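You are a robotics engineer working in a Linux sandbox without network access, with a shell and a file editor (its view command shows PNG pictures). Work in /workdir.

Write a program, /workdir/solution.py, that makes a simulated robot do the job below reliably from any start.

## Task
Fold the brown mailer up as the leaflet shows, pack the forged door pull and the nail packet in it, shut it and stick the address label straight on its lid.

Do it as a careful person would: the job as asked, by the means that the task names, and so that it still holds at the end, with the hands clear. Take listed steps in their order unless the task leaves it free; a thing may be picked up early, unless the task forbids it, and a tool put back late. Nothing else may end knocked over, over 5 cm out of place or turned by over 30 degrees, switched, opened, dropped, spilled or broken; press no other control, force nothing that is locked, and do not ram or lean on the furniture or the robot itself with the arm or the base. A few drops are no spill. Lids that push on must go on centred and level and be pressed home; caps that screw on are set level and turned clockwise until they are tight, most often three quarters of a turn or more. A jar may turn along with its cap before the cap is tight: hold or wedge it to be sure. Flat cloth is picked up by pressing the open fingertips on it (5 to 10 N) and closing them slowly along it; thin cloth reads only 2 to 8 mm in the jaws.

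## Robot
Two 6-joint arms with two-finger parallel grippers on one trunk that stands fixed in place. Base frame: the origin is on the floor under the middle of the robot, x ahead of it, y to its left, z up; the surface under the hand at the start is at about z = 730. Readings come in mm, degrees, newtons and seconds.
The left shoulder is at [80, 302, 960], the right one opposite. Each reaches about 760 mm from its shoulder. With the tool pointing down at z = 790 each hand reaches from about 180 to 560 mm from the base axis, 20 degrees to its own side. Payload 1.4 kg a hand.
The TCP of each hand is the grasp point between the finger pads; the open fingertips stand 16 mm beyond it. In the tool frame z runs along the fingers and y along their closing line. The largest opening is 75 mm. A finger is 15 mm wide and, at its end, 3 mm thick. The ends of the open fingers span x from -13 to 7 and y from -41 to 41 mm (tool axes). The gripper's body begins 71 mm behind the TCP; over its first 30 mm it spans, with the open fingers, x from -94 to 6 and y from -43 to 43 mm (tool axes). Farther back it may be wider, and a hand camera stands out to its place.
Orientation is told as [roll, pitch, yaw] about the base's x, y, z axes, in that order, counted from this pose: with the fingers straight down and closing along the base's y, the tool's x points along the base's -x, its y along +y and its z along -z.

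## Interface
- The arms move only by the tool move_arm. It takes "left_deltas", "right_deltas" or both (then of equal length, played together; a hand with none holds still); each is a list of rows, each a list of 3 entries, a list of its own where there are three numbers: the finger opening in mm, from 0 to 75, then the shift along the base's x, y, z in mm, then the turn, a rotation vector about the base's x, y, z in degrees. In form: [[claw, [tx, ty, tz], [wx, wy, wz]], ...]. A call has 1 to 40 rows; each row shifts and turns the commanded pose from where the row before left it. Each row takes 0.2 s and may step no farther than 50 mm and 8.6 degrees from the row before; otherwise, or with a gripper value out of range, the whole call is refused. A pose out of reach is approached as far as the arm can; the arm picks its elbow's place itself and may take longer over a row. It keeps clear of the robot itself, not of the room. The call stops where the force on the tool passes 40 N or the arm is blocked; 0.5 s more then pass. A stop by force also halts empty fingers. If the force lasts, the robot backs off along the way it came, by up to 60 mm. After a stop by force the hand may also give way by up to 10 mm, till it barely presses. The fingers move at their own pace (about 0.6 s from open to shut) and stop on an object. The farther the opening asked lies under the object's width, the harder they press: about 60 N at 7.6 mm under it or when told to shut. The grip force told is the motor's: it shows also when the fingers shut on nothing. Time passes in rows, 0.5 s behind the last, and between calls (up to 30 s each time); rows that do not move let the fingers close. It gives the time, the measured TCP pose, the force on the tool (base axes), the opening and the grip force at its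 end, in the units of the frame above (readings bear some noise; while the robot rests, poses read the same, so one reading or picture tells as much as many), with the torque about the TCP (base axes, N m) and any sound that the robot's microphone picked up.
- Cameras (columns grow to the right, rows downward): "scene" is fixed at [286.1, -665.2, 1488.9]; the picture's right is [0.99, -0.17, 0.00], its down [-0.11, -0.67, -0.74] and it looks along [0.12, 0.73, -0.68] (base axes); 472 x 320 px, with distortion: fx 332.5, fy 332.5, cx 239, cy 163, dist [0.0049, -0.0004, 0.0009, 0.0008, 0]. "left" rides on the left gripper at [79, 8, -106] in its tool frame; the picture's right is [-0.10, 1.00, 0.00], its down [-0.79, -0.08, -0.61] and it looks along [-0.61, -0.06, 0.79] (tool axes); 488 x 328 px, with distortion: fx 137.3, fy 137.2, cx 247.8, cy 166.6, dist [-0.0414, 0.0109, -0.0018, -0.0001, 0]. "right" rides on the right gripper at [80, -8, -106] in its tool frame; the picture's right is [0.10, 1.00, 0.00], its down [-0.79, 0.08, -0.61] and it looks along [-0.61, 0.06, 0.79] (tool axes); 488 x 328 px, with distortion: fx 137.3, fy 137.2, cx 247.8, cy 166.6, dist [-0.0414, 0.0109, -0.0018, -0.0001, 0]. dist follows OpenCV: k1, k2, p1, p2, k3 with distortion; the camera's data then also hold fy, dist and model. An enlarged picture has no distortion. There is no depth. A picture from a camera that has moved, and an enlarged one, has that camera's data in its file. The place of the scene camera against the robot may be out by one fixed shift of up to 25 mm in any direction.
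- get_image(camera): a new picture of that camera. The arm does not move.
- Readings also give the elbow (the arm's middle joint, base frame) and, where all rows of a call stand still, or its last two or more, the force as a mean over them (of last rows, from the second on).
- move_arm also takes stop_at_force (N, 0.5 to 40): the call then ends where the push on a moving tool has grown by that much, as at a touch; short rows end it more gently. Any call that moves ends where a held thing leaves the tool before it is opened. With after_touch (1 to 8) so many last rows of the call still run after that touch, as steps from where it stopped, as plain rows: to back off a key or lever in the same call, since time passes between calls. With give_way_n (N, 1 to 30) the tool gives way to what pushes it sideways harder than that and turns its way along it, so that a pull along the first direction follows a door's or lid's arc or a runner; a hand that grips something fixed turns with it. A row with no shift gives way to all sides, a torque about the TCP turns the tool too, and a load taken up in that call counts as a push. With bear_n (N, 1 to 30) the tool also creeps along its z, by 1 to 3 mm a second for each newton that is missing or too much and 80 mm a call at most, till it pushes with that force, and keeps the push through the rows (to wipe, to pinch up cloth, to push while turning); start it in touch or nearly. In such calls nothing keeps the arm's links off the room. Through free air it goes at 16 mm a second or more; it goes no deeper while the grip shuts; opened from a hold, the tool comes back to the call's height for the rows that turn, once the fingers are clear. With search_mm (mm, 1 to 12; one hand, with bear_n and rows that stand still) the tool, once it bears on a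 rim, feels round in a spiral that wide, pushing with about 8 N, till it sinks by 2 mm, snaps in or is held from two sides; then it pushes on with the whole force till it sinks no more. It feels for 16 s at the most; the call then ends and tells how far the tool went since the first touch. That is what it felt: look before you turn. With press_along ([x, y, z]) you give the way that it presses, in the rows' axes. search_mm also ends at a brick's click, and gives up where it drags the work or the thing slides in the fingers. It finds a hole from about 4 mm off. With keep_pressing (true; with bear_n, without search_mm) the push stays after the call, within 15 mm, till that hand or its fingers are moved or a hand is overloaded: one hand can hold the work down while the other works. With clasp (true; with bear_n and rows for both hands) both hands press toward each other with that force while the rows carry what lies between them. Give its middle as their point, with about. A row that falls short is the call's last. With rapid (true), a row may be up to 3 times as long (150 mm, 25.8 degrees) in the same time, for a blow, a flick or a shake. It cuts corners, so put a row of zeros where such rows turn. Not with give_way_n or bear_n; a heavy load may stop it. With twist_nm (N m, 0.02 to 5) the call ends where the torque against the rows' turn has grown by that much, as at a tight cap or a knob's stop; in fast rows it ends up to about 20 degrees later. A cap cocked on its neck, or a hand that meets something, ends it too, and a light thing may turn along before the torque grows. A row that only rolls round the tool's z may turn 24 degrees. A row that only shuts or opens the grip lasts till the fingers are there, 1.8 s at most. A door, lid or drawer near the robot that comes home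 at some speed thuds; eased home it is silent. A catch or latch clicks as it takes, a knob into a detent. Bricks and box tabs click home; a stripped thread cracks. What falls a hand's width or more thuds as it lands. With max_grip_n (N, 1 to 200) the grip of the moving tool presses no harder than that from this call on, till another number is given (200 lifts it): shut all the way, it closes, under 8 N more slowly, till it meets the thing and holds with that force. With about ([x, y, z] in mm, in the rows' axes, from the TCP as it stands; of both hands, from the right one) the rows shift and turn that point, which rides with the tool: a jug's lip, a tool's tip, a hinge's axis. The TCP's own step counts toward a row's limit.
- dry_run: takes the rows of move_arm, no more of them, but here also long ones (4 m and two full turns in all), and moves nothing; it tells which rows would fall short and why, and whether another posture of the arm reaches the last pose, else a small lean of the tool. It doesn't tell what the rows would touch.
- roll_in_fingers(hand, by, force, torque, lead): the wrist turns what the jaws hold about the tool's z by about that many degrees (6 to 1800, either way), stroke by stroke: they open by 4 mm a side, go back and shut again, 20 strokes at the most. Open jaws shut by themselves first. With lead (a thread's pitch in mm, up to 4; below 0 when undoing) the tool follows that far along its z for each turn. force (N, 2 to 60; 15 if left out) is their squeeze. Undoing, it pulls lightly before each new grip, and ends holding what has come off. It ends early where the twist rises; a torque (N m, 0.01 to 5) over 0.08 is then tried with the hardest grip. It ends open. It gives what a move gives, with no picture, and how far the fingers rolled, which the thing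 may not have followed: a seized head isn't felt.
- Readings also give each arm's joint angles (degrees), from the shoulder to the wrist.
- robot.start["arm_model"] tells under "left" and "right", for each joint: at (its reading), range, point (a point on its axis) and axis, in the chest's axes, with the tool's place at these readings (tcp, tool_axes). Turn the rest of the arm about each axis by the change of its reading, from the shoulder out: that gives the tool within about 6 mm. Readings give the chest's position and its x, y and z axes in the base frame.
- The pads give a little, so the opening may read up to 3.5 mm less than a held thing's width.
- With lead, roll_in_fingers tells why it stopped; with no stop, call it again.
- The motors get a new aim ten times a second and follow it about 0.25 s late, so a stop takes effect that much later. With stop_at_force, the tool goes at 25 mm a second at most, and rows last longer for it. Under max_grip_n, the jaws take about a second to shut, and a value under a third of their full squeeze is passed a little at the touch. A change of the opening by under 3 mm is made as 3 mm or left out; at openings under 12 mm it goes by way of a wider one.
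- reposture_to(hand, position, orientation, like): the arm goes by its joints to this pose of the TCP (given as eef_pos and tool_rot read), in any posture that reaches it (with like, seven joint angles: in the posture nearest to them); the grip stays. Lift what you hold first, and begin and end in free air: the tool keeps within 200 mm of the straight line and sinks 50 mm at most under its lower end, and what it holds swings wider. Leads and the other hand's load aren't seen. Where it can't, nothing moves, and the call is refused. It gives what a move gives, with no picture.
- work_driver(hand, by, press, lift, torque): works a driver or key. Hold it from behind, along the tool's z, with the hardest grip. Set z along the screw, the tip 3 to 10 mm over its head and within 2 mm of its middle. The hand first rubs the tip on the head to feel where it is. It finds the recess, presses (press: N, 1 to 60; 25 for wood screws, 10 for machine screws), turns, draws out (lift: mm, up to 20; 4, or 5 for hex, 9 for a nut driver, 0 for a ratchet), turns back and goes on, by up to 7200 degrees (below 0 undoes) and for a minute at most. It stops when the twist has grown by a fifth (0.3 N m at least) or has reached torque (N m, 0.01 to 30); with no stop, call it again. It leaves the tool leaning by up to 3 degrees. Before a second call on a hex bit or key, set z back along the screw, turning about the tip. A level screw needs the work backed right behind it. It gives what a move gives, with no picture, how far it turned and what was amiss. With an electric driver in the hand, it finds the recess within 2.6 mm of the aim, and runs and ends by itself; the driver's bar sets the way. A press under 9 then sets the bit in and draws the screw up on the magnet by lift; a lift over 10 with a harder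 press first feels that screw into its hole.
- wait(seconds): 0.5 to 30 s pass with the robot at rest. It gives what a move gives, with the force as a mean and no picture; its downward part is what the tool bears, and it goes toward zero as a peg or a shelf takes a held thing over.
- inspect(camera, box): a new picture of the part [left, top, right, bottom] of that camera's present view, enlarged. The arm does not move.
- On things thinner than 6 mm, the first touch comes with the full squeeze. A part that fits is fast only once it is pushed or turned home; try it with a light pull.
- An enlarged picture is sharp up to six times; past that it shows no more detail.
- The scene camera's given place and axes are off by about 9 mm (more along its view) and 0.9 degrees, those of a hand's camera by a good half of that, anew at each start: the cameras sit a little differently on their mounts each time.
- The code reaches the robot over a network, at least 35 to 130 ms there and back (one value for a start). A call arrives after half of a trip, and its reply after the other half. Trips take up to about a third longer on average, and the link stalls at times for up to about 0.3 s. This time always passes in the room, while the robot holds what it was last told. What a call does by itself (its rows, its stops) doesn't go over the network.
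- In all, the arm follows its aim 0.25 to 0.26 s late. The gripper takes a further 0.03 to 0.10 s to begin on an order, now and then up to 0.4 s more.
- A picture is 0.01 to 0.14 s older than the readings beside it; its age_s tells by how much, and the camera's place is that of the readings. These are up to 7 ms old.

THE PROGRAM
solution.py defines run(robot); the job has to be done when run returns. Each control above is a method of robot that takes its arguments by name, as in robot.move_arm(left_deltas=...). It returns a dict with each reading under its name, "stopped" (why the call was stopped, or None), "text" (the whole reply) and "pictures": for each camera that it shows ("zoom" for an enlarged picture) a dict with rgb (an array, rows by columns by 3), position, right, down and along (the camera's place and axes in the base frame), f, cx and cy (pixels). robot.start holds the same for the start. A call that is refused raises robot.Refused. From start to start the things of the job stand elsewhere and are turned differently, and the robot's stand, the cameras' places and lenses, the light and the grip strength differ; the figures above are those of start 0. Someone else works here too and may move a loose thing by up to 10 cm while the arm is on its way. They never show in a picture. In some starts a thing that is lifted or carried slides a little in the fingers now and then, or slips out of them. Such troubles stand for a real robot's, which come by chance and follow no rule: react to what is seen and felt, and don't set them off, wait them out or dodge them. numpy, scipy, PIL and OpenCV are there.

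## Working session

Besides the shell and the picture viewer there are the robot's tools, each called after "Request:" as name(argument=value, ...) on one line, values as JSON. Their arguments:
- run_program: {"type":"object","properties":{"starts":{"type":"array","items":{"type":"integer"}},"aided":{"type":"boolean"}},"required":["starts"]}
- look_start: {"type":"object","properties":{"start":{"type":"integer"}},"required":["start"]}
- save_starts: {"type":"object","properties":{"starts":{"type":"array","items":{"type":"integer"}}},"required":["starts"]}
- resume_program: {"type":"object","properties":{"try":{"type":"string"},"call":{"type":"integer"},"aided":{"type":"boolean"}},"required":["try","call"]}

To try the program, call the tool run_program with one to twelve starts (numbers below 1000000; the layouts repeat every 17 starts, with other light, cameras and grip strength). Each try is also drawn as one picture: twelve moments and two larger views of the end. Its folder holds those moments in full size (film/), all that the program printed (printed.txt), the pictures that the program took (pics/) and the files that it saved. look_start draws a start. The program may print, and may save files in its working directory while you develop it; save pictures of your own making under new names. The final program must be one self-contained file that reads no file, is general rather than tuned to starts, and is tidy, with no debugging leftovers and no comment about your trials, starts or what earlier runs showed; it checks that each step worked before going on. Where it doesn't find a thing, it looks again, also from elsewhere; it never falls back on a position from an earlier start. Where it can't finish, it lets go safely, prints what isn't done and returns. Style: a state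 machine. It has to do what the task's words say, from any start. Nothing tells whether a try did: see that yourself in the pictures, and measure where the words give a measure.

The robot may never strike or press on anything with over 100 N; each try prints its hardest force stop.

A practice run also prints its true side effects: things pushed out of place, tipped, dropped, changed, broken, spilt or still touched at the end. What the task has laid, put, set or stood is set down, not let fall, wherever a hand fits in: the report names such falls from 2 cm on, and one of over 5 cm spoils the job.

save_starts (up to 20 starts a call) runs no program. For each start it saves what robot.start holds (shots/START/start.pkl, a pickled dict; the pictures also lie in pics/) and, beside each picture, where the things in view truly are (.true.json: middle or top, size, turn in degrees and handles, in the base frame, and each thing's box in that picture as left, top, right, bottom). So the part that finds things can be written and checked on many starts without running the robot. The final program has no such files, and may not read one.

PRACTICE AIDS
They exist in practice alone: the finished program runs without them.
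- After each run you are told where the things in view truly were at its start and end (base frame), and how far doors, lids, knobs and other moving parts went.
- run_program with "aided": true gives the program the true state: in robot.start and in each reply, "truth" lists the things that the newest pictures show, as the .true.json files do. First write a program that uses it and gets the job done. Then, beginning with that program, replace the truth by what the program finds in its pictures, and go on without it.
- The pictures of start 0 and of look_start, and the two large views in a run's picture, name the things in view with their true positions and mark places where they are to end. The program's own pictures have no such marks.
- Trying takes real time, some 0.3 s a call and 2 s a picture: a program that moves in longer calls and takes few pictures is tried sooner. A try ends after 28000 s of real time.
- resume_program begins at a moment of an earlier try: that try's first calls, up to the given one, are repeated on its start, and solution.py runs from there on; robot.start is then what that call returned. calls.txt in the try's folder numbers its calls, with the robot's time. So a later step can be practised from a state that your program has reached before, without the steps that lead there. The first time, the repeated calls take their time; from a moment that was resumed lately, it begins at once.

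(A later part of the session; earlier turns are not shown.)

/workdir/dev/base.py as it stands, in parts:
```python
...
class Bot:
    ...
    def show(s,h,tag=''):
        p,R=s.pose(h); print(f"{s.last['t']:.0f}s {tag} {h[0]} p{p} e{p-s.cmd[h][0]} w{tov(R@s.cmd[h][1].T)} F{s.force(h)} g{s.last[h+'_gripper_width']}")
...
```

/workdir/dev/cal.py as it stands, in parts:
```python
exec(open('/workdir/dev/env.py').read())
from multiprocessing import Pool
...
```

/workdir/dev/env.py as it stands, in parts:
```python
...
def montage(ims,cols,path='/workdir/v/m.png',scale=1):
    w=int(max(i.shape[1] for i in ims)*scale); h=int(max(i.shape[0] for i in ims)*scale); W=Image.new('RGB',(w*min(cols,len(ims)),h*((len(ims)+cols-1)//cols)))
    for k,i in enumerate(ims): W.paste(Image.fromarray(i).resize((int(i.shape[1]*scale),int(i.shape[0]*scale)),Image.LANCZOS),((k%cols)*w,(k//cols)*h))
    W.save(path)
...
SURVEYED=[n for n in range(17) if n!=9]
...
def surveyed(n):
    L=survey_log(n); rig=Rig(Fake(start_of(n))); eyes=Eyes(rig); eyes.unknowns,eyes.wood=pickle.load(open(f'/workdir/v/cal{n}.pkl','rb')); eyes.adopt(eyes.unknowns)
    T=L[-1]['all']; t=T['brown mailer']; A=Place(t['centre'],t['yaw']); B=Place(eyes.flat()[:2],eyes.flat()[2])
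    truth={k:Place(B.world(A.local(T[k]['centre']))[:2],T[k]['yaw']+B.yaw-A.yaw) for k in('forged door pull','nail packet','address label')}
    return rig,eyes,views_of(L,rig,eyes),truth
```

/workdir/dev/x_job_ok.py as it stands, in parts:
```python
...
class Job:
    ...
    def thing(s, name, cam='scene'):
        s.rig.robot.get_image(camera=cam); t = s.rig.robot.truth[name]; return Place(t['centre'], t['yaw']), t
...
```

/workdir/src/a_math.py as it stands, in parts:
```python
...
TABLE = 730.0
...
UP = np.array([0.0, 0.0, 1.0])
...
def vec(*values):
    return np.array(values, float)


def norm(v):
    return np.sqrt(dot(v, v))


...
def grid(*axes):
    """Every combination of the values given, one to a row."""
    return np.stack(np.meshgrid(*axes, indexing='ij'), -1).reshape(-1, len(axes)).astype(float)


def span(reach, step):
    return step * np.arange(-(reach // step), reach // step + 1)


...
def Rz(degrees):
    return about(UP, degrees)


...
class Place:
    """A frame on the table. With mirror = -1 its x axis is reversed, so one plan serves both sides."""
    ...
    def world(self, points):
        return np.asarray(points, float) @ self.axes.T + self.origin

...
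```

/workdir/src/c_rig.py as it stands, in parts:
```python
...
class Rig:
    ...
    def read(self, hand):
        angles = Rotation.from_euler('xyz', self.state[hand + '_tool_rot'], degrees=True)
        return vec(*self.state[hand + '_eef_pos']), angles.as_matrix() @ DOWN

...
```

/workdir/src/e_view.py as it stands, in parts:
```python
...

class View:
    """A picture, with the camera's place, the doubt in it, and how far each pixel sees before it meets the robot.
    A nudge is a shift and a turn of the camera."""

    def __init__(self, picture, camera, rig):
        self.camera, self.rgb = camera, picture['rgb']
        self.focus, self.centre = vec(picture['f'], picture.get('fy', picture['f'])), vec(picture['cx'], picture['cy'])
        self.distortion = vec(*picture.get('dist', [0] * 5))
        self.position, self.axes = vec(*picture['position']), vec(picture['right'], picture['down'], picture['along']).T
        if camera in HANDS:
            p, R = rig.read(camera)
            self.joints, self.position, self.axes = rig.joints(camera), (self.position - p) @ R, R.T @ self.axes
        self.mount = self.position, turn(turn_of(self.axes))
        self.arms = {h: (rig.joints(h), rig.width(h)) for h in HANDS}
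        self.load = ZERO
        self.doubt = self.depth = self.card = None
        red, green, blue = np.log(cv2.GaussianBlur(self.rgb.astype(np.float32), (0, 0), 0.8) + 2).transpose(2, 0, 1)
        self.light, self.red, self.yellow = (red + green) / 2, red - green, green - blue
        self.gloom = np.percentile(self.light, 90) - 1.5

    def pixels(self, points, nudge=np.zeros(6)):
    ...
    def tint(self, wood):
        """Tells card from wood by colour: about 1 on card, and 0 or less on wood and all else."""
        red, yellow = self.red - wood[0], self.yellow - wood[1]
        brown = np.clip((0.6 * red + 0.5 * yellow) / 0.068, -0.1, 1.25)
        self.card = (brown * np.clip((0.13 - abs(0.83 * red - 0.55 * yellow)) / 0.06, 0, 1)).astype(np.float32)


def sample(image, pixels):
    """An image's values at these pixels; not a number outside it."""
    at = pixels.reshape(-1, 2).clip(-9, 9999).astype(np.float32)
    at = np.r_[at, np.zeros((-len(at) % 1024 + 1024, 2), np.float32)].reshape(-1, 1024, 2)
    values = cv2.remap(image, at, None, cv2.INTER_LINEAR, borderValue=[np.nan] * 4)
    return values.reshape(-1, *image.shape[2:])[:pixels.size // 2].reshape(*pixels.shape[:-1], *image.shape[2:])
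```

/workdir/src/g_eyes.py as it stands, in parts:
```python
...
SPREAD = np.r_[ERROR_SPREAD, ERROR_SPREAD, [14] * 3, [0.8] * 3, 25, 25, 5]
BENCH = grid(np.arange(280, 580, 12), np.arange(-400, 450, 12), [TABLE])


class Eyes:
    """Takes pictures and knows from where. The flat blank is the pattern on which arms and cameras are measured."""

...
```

View /workdir/v/m.png

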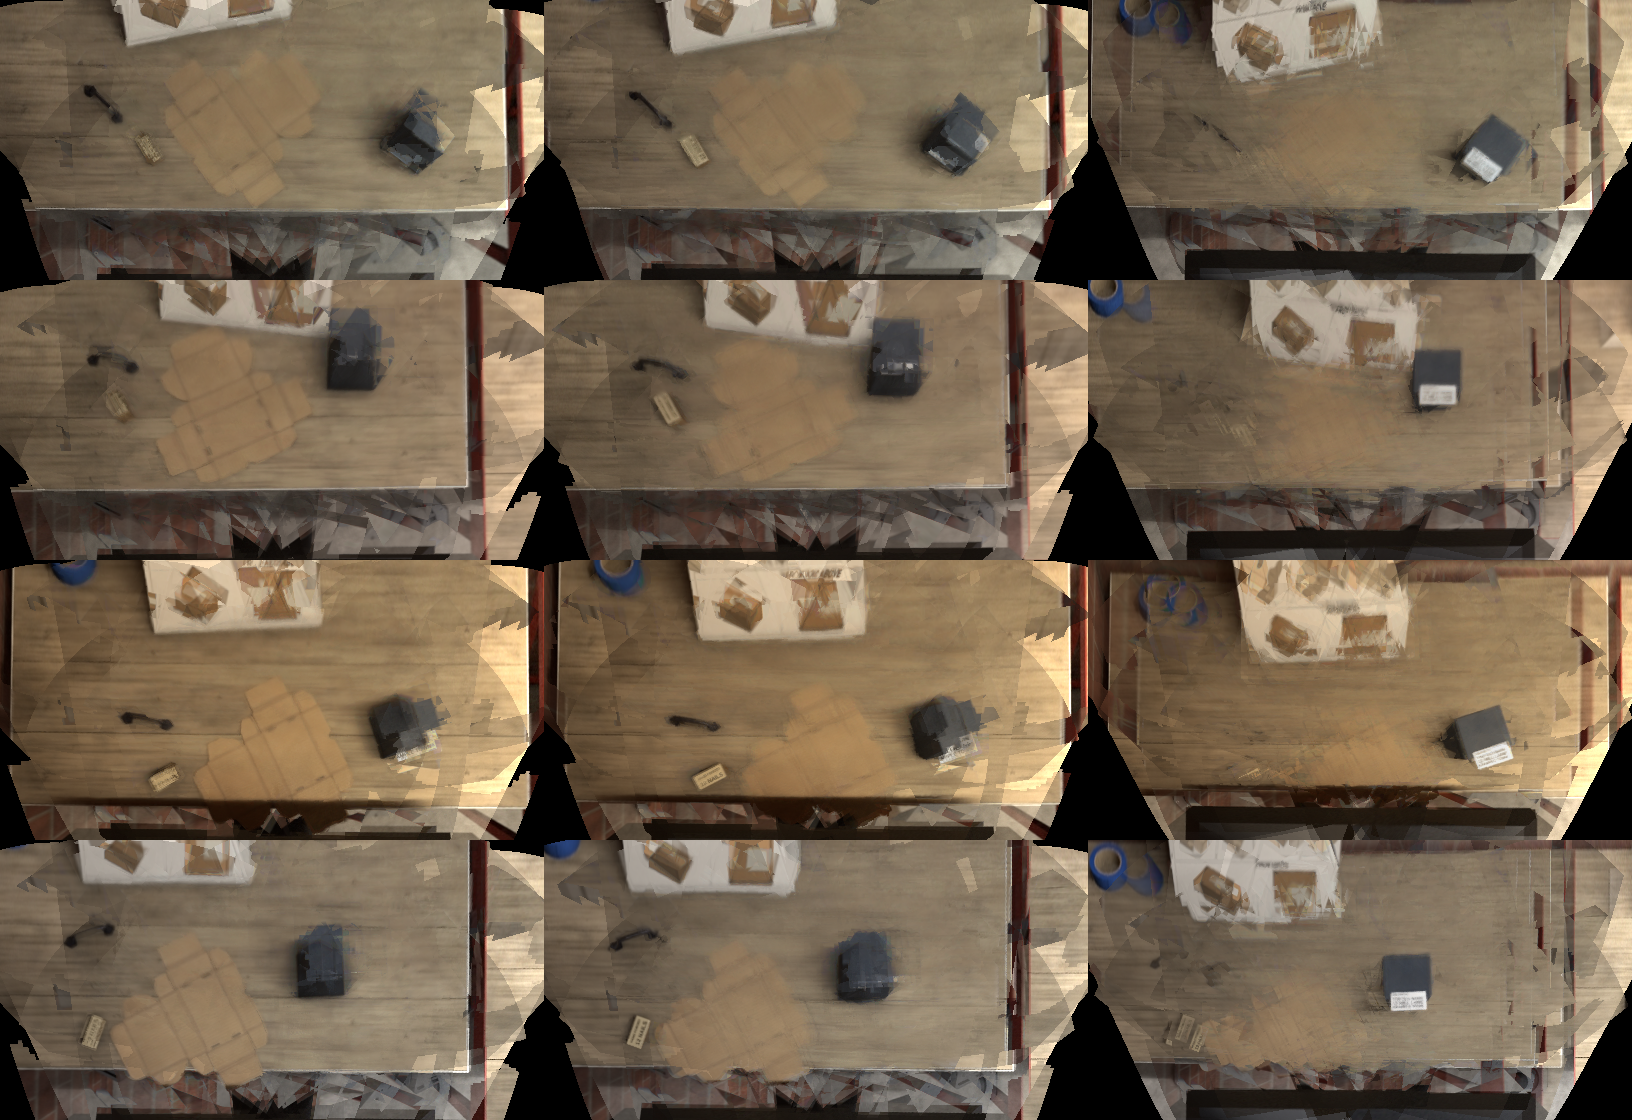

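```bash
cd /workdir && cat > src/h_things.py <<'E'


# ---------------------------------------------------------------- finding the other things

def mosaic(views, points):
    """Brightness, redness and yellowness against the wood's at these points: the median of the views that see them."""
    layers = []
    for view in views:
        seen = sample(np.dstack([view.light, view.red, view.yellow, view.depth]), view.pixels(points))
        sight = view.position - points
        far = norm(sight)
        good = (seen[..., 3] > far) & (far < 600) & (sight[..., 2] > 0.34 * far)
        layers.append(np.where(good[..., None], seen[..., :3] - view.wood, np.nan))
    layers = np.sort(layers, 0)
    count = np.isfinite(layers).sum(0)
    return np.take_along_axis(layers, np.stack([(count - 1) // 2, count // 2]), 0).mean(0)
E
python3 - <<'E'
import re
p='/workdir/src/e_view.py'; s=open(p).read()
s=s.replace("""        red, yellow = self.red - wood[0], self.yellow - wood[1]
""","""        light = sample(np.where(self.depth < 1e4, np.nan, self.light), self.pixels(BENCH))
        self.wood = vec(np.nanmedian(np.r_[light, self.gloom + 1.3]), *wood)
        red, yellow = self.red - wood[0], self.yellow - wood[1]
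""").replace("self.doubt = self.depth = self.card = None","self.doubt = self.depth = self.card = self.wood = None").replace("""
class View:""","""
BENCH = grid(np.arange(280, 580, 12), np.arange(-400, 450, 12), [TABLE])


class View:""")
open(p,'w').write(s)
p='/workdir/src/g_eyes.py'; s=open(p).read()
s=s.replace("BENCH = grid(np.arange(280, 580, 12), np.arange(-400, 450, 12), [TABLE])\n","")
open(p,'w').write(s)
E
cat > /tmp/q.py <<'E'
exec(open('/workdir/dev/env.py').read())
A={}
for n in SURVEYED:
    rig,eyes,V,T=surveyed(n); V=[v for v in V if v.camera!='scene']
    for name,zs,r in (('forged door pull',(2,10,18,26),(90,45)),('nail packet',(10,18),(90,45)),('address label',(75,),(90,135))):
        for z in zs:
            g=grid(span(r[1],1)[::-1]+(45 if r[1]>50 else 0),span(r[0],1),[z])[:,[1,0,2]].reshape(2*r[1]+1,-1,3)
            A.setdefault((name,z),[]).append(mosaic(V,T[name].world(g)))
ims=[]
for k,a in A.items():
    a=np.array(a); m=np.nanmedian(a,0); c=m.shape[0]//2+(45 if 'label' in k[0] else 0); print(k,np.round(np.nanmedian(a[:,c-4:c+5,70:110].reshape(16,-1,3),1).T*100).astype(int).tolist() if k[1] in(26,18,75) and k!=('forged door pull',18) else '')
    L=m[...,0]; rgb=np.exp(np.dstack([L+(m[...,1]+.16)/2,L-(m[...,1]+.16)/2,L-(m[...,1]+.16)/2-m[...,2]-.26]))*130
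    ims.append(np.nan_to_num(rgb).clip(0,255).astype(np.uint8))
W=np.hstack([np.vstack(ims[:3]),np.vstack(ims[3:6]),np.pad(ims[6],((0,2),(0,0),(0,0)))]); montage([W],1,scale=2)
E
OMP_NUM_THREADS=1 python3 /tmp/q.py 2>&1 | tail
```

```text
('forged door pull', 2) 
('forged door pull', 10) 
('forged door pull', 18) 
('forged door pull', 26) [[-124, -97, -69, -55, -51, -71, -75, -101, -110, -63, -72, -92, -91, -81, -56, -65], [4, 0, 1, 0, 0, 1, 1, 3, 2, -2, -2, 1, 2, 0, -1, 1], [-8, -10, -5, -8, -8, -5, -4, -7, -15, -12, -8, -10, -6, -10, -9, -6]]
('nail packet', 10) 
('nail packet', 18) [[13, 19, 30, 1, 24, 8, 26, 0, 8, 14, 16, 21, 3, 16, 17, 16], [-2, -4, -3, -3, -2, -1, -4, -1, 0, -4, -2, -4, -1, -2, -2, -3], [3, 1, 2, -2, 1, 3, 1, 4, 4, 1, 3, 1, 3, 4, 2, 2]]
('address label', 75) [[45, 51, 57, 36, 42, 37, 41, 53, 36, 41, 43, 56, 35, 47, 45, 53], [-14, -15, -14, -15, -13, -11, -12, -15, -11, -15, -10, -16, -11, -11, -14, -15], [-22, -24, -22, -21, -19, -18, -19, -22, -18, -22, -19, -26, -20, -18, -22, -22]]
```

View /workdir/v/m.png

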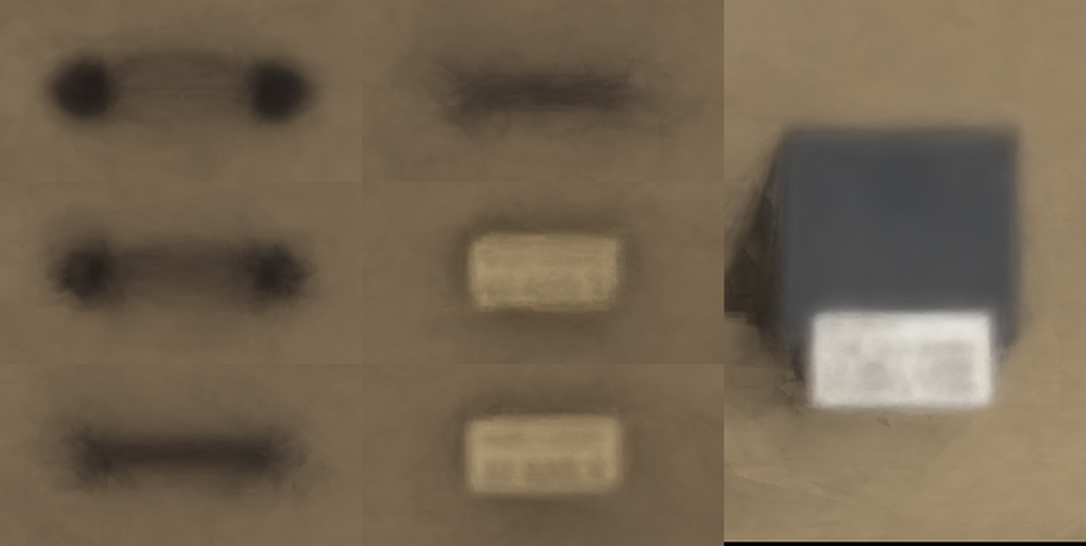

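```bash
cd /workdir && cat > src/h_things.py <<'E'


# ---------------------------------------------------------------- finding the other things

# A patch is a level rounded rectangle on a thing: its middle, its half sizes, the radius added to them, and the
# mix of brightness, redness and yellowness that is about 1 more inside it than around it.
Patch = namedtuple('Patch', 'middle half radius mix')
Thing = namedtuple('Thing', 'patches low high')
THINGS = {
    'pull': Thing([Patch((x, 0, 3), (0, 0), 14, (-1.6, 0, 0)) for x in (48, -48)]
                  + [Patch((0, 0, 21), (40, 0), 5, (-1.6, 0, 0))], (-67, -15, 0), (67, 15, 30)),
    'packet': Thing([Patch((0, 0, 18), (37.5, 18), 0, (2.5, -8, 3))], (-38, -18, 0), (38, 18, 18)),
    'label': Thing([Patch((0, 0, 75), (44.5, 22.5), 0, (1.2, 0, 0)), Patch((0, 60, 75), (59, 56), 0, (0, -2, -2))],
                   (-60, -23, 0), (60, 120, 76))}


def mosaic(views, points):
    """Brightness, redness and yellowness against the wood's at these points: the median of the views that see them."""
    layers = []
    for view in views:
        seen = sample(np.dstack([view.light, view.red, view.yellow, view.depth]), view.pixels(points))
        sight = view.position - points
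        far = norm(sight)
        good = (seen[..., 3] > far) & (far < 650) & (sight[..., 2] > 0.3 * far)
        layers.append(np.where(good[..., None], seen[..., :3] - view.wood, np.nan))
    layers = np.sort(layers, 0)
    count = np.isfinite(layers).sum(0)
    return np.take_along_axis(layers, np.stack([(count - 1) // 2, count // 2]), 0).mean(0)


def plane(xs, ys, height):
    return grid(xs, ys, [TABLE + height]).reshape(len(xs), len(ys), 3)


def find(views, name, xs, ys, yaws):
    """The place among these that looks most like a thing, and how well it does, from 0 to 1."""
    patches, cell = THINGS[name].patches, xs[1] - xs[0]
    images = [mosaic(views, plane(xs, ys, patch.middle[2])) @ patch.mix for patch in patches]
    scores = np.zeros((len(yaws), len(xs), len(ys)))
    for patch, image in zip(patches, images):
        seen, image = np.isfinite(image).astype(np.float32), np.nan_to_num(image).astype(np.float32)
        offsets = span(norm(vec(*patch.middle[:2])) + norm(vec(*patch.half)) + patch.radius + 12, cell)
        for score, yaw in zip(scores, yaws):
            local = (plane(offsets, offsets, 0) @ Rz(yaw) - patch.middle)[..., :2]
            beyond = abs(local) - patch.half
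            outside = norm(beyond.clip(0)) + beyond.max(-1).clip(None, 0) - patch.radius
            band = outside * np.exp(-0.5 * (outside / (1.5 + cell)) ** 2)
            side = np.where(beyond[..., 0] > beyond[..., 1], local[..., 0] > 0, 2 + (local[..., 1] > 0))
            for k in range(4):
                kernels = [(sign * band * (side == k)).clip(0).astype(np.float32) for sign in (-1, 1)]
                (inner, a), (outer, b) = ([cv2.filter2D(values, -1, kernel / kernel.sum(), borderType=cv2.BORDER_CONSTANT)
                                           for values in (image, seen)] for kernel in kernels)
                score += np.tanh(inner / a.clip(0.01) - outer / b.clip(0.01)) * np.minimum(a, b) / 4 / len(patches)
    turned, i, j = np.unravel_index(scores.argmax(), scores.shape)
    return Place((xs[i], ys[j]), yaws[turned]), scores.max()


def pinpoint(views, name, near):
    xs, ys = (middle + span(140 if name == 'label' else 85, 1) for middle in near.xy)
    return find(views, name, xs, ys, near.yaw + span(10, 1))
E
cat > /tmp/q.py <<'E'
exec(open('/workdir/dev/env.py').read())
from multiprocessing import Pool
def one(n):
    rig,eyes,V,T=surveyed(n); V=[v for v in V if v.camera!='scene']; o=f'{n:2d}'; t0=time.time()
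    for name,key in (('pull','forged door pull'),('packet','nail packet'),('label','address label')):
        per=360 if name=='label' else 180
        ys=np.arange(-560,100,4.) if name=='label' else np.arange(0,600,4.)
        P,s=find(V,name,np.arange(170,720,4.),ys,np.arange(-180,per-180,8)); Q,s2=pinpoint(V,name,P); t=T[key]
        o+=f" | {name} {s:.2f} {s2:.2f} {t.local(Q.origin)[:2]} {(Q.yaw-t.yaw+per/2)%per-per/2:.0f}"
    return o+f' {time.time()-t0:.0f}s'
for r in Pool(2).map(one,SURVEYED): print(r)
E
OMP_NUM_THREADS=1 python3 /tmp/q.py 2>&1 | tail -18
```

```text
/workdir/src/h_things.py:51: RuntimeWarning: invalid value encountered in divide
  (inner, a), (outer, b) = ([cv2.filter2D(values, -1, kernel / kernel.sum(), borderType=cv2.BORDER_CONSTANT)
 0 | pull nan 0.18 [553.9  -8.7] 65 | packet 0.78 0.70 [-0.1 -0.7] 4 | label 0.54 0.40 [-2.8  0.2] -1 11s
 1 | pull nan 0.29 [-379.1  167.8] 18 | packet 0.89 0.85 [-0.8  2.9] 0 | label 0.45 0.32 [-0.2  1.7] 2 11s
 2 | pull nan 0.17 [205.2 318.4] -71 | packet 0.87 0.82 [-2.5 -3.2] 2 | label 0.46 0.34 [-0.5 -0.2] 3 11s
 3 | pull nan 0.13 [ 244.4 -314.5] -20 | packet 0.81 0.64 [2.9 5.1] 2 | label 0.39 0.27 [-4.7  4.1] 1 11s
 4 | pull nan 0.31 [-25.9 474.7] -43 | packet 0.88 0.87 [3.4 1.3] 0 | label 0.43 0.31 [-1.6  1. ] 2 11s
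 5 | pull nan 0.21 [ 490.8 -375.7] 17 | packet 0.80 0.67 [-4.  -0.7] 3 | label 0.54 0.39 [-2.6  1.8] 2 11s
 6 | pull nan 0.25 [-334.4 -115.5] 82 | packet 0.86 0.83 [ 2.2 -0. ] -1 | label 0.53 0.38 [ 1.1 -4.3] -1 10s
 7 | pull nan 0.26 [505.1 129.6] 64 | packet 0.82 0.72 [-1.3 -2.4] 2 | label 0.52 0.41 [-0.8  0.5] 1 11s
 8 | pull nan 0.21 [ 442.8 -266.9] 2 | packet 0.75 0.62 [1.3 3.5] 0 | label 0.57 0.46 [-1.1 -0.9] 0 11s
10 | pull nan 0.32 [-36.4 425.1] -39 | packet 0.85 0.78 [1.7 5.9] -1 | label 0.37 0.26 [-1.9 -3.2] 2 10s
11 | pull nan 0.30 [-279.5  383.9] 12 | packet 0.82 0.74 [-0.5 -0.1] 1 | label 0.54 0.40 [-3.8  0.5] 1 11s
12 | pull nan 0.26 [-374.1  160.5] 14 | packet 0.90 0.85 [ 1.  -3.4] -0 | label 0.46 0.34 [0.2 1.5] 3 10s
13 | pull nan 0.24 [-305.9 -355.4] -63 | packet 0.71 0.58 [4.1 0.2] -2 | label 0.54 0.41 [-1.9 -0.6] 0 11s
14 | pull nan 0.30 [ 321.9 -495.3] -7 | packet 0.87 0.85 [ 1.6 -1.3] 1 | label 0.56 0.48 [-2.   1.9] 1 11s
15 | pull nan 0.25 [  23.2 -521.7] -15 | packet 0.83 0.76 [0.4 0. ] -0 | label 0.56 0.43 [-2.4 -1.5] -1 11s
16 | pull nan 0.14 [ 387.5 -204.1] 20 | packet 0.78 0.66 [-1.5 -1.9] -2 | label 0.48 0.37 [-3.1  0.9] 1 11s
```

```bash
cd /workdir && python3 - <<'E'
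p='/workdir/src/h_things.py'; s=open(p).read()
a=s.index("# A patch is"); b=s.index("def mosaic")
s=s[:a]+'''# A patch is a level rounded rectangle on a thing: its middle, its half sizes, the radius added to them, the mix
# of brightness, redness and yellowness that is about 1 more inside it, and its sides (-x, +x, -y, +y) that show.
Patch = namedtuple('Patch', 'middle half radius mix sides')
Thing = namedtuple('Thing', 'patches low high')
THINGS = {
    'pull': Thing([Patch((-48, 0, 3), (0, 0), 14, (-2, 0, 0), (0, 2, 3)), Patch((48, 0, 3), (0, 0), 14, (-2, 0, 0), (1, 2, 3)),
                   Patch((0, 0, 21), (40, 0), 5, (-2, 0, 0), (2, 3))], (-67, -15, 0), (67, 15, 30)),
    'packet': Thing([Patch((0, 0, 18), (37.5, 18), 0, (2.5, -8, 3), (0, 1, 2, 3))], (-38, -18, 0), (38, 18, 18)),
    'label': Thing([Patch((0, 0, 75), (44.5, 22.5), 0, (1.3, -1, -1), (0, 1, 2, 3)),
                    Patch((0, 60, 75), (59, 56), 0, (-0.5, -2, -2), (0, 1, 3))], (-60, -23, 0), (60, 120, 76))}


'''+s[b:]
s=s.replace("for k in range(4):\n                kernels","for k in patch.sides:\n                kernels").replace(" * np.minimum(a, b) / 4 / len(patches)"," * np.minimum(a, b)").replace("yaws[turned]), scores.max()","yaws[turned]), scores.max() / sum(len(patch.sides) for patch in patches)")
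s+='''

def outline_of(name, place):
    """Points that fill a thing."""
    _, low, high = THINGS[name]
    return place.world(grid(*[np.linspace(a, b, int((b - a) / 9) + 2) for a, b in zip(low, high)]))


def furniture(views, feeder):
    """Points that fill whatever stands at the back of the bench. It is taken to rise steeply from its foot."""
    cells = plane(np.arange(480, 820, 5), np.arange(-650, 650, 5), 0)
    _, red, yellow = np.moveaxis(mosaic(views, cells), -1, 0)
    foreign = (red + yellow < -0.17) & (norm(feeder.local(cells)[..., :2] - (0, 80)) > 105)
    behind = np.maximum.accumulate(ndimage.binary_opening(foreign, np.ones((3, 9))), 0).cumsum(0) * 5.0
    return np.concatenate([cells[(behind > 0) & (behind > z / 2)] + z * UP for z in range(0, 340, 12)])
'''
open(p,'w').write(s)
E
cat > /tmp/q.py <<'E'
exec(open('/workdir/dev/env.py').read())
from multiprocessing import Pool
def one(n):
    rig,eyes,V,T=surveyed(n); V=[v for v in V if v.camera!='scene']; o=f'{n:2d}'; t0=time.time(); W={}
    for name,key in (('pull','forged door pull'),('packet','nail packet'),('label','address label')):
        per=360 if name=='label' else 180
        ys=np.arange(-560,100,4.) if name=='label' else np.arange(0,600,4.)
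        P,s=find(V,name,np.arange(170,720,4.),ys,np.arange(-180,per-180,8)); Q,s2=pinpoint(V,name,P); t=T[key]; W[name]=Q
        o+=f" | {name} {s:.2f} {s2:.2f} {t.local(Q.origin)[:2].round()} {(Q.yaw-t.yaw+per/2)%per-per/2:.0f}"
    F=furniture(V,W['label']); pickle.dump((F,{k:(p.xy,p.yaw) for k,p in W.items()}),open(f'/workdir/v/map{n}.pkl','wb'))
    m=mosaic(V,plane(np.arange(820,100,-4),np.arange(650,-650,-4),0)); L=m[...,0]; rgb=np.nan_to_num(np.exp(np.dstack([L+(m[...,1]+.16)/2,L-(m[...,1]+.16)/2,L-(m[...,1]+.16)/2-m[...,2]-.26]))*130).clip(0,255).astype(np.uint8)
    for p in np.r_[F[F[:,2]==TABLE][::3],np.concatenate([outline_of(k,p) for k,p in W.items()])]: rgb[int(np.clip((820-p[0])/4,0,179)),int(np.clip((650-p[1])/4,0,324))]=(255,0,0)
    cv2.putText(rgb,str(n),(3,14),0,.5,(255,255,0),1)
    return o+f' {time.time()-t0:.0f}s',rgb
R=Pool(2).map(one,SURVEYED)
for r in R: print(r[0])
montage([r[1] for r in R],4)
E
OMP_NUM_THREADS=1 python3 /tmp/q.py 2>&1 | tail -18
```

```text
 0 | pull 0.87 0.73 [-0.  0.] -2 | packet 0.78 0.70 [-0. -1.] 4 | label 0.69 0.52 [-2. -1.] 0 10s
 1 | pull 0.90 0.79 [-2. -1.] -1 | packet 0.89 0.85 [-1.  3.] 0 | label 0.58 0.44 [-0.  2.] 1 10s
 2 | pull 0.79 0.68 [-1.  3.] -0 | packet 0.87 0.82 [-3. -3.] 2 | label 0.59 0.46 [-1. -0.] 2 10s
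 3 | pull 0.68 0.49 [2. 0.] -1 | packet 0.81 0.64 [3. 5.] 2 | label 0.52 0.39 [-4.  4.] -2 10s
 4 | pull 0.78 0.62 [-2.  3.] -2 | packet 0.88 0.87 [3. 1.] 0 | label 0.57 0.41 [-2.  0.] 1 10s
 5 | pull 0.84 0.70 [ 2. -4.] 0 | packet 0.80 0.67 [-4. -1.] 3 | label 0.68 0.50 [-3.  1.] 3 10s
 6 | pull 0.83 0.70 [-1. -3.] -1 | packet 0.86 0.83 [ 2. -0.] -1 | label 0.68 0.50 [ 1. -4.] -1 10s
 7 | pull 0.85 0.72 [4. 1.] -1 | packet 0.82 0.72 [-1. -2.] 2 | label 0.65 0.54 [-1.  1.] 1 10s
 8 | pull 0.86 0.74 [-1.  1.] -1 | packet 0.75 0.62 [1. 4.] 0 | label 0.74 0.60 [-2. -1.] -1 10s
10 | pull 0.76 0.61 [-6. -1.] -1 | packet 0.85 0.78 [2. 6.] -1 | label 0.50 0.35 [-1. -4.] 2 10s
11 | pull 0.85 0.69 [2. 1.] -0 | packet 0.82 0.74 [-1. -0.] 1 | label 0.67 0.50 [-4.  0.] -0 10s
12 | pull 0.90 0.81 [-4.  1.] 1 | packet 0.90 0.85 [ 1. -3.] -0 | label 0.60 0.48 [-0.  1.] 3 10s
13 | pull 0.81 0.69 [0. 0.] 1 | packet 0.71 0.58 [4. 0.] -2 | label 0.69 0.54 [-2. -1.] 0 10s
14 | pull 0.81 0.71 [ 2. -2.] -1 | packet 0.87 0.85 [ 2. -1.] 1 | label 0.71 0.62 [-2.  1.] 1 10s
15 | pull 0.73 0.56 [ 1. -3.] -0 | packet 0.83 0.76 [0. 0.] -0 | label 0.69 0.54 [-1. -1.] -0 10s
16 | pull 0.86 0.71 [ 1. -2.] -1 | packet 0.78 0.66 [-2. -2.] -2 | label 0.62 0.48 [-3.  1.] 1 10s
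```

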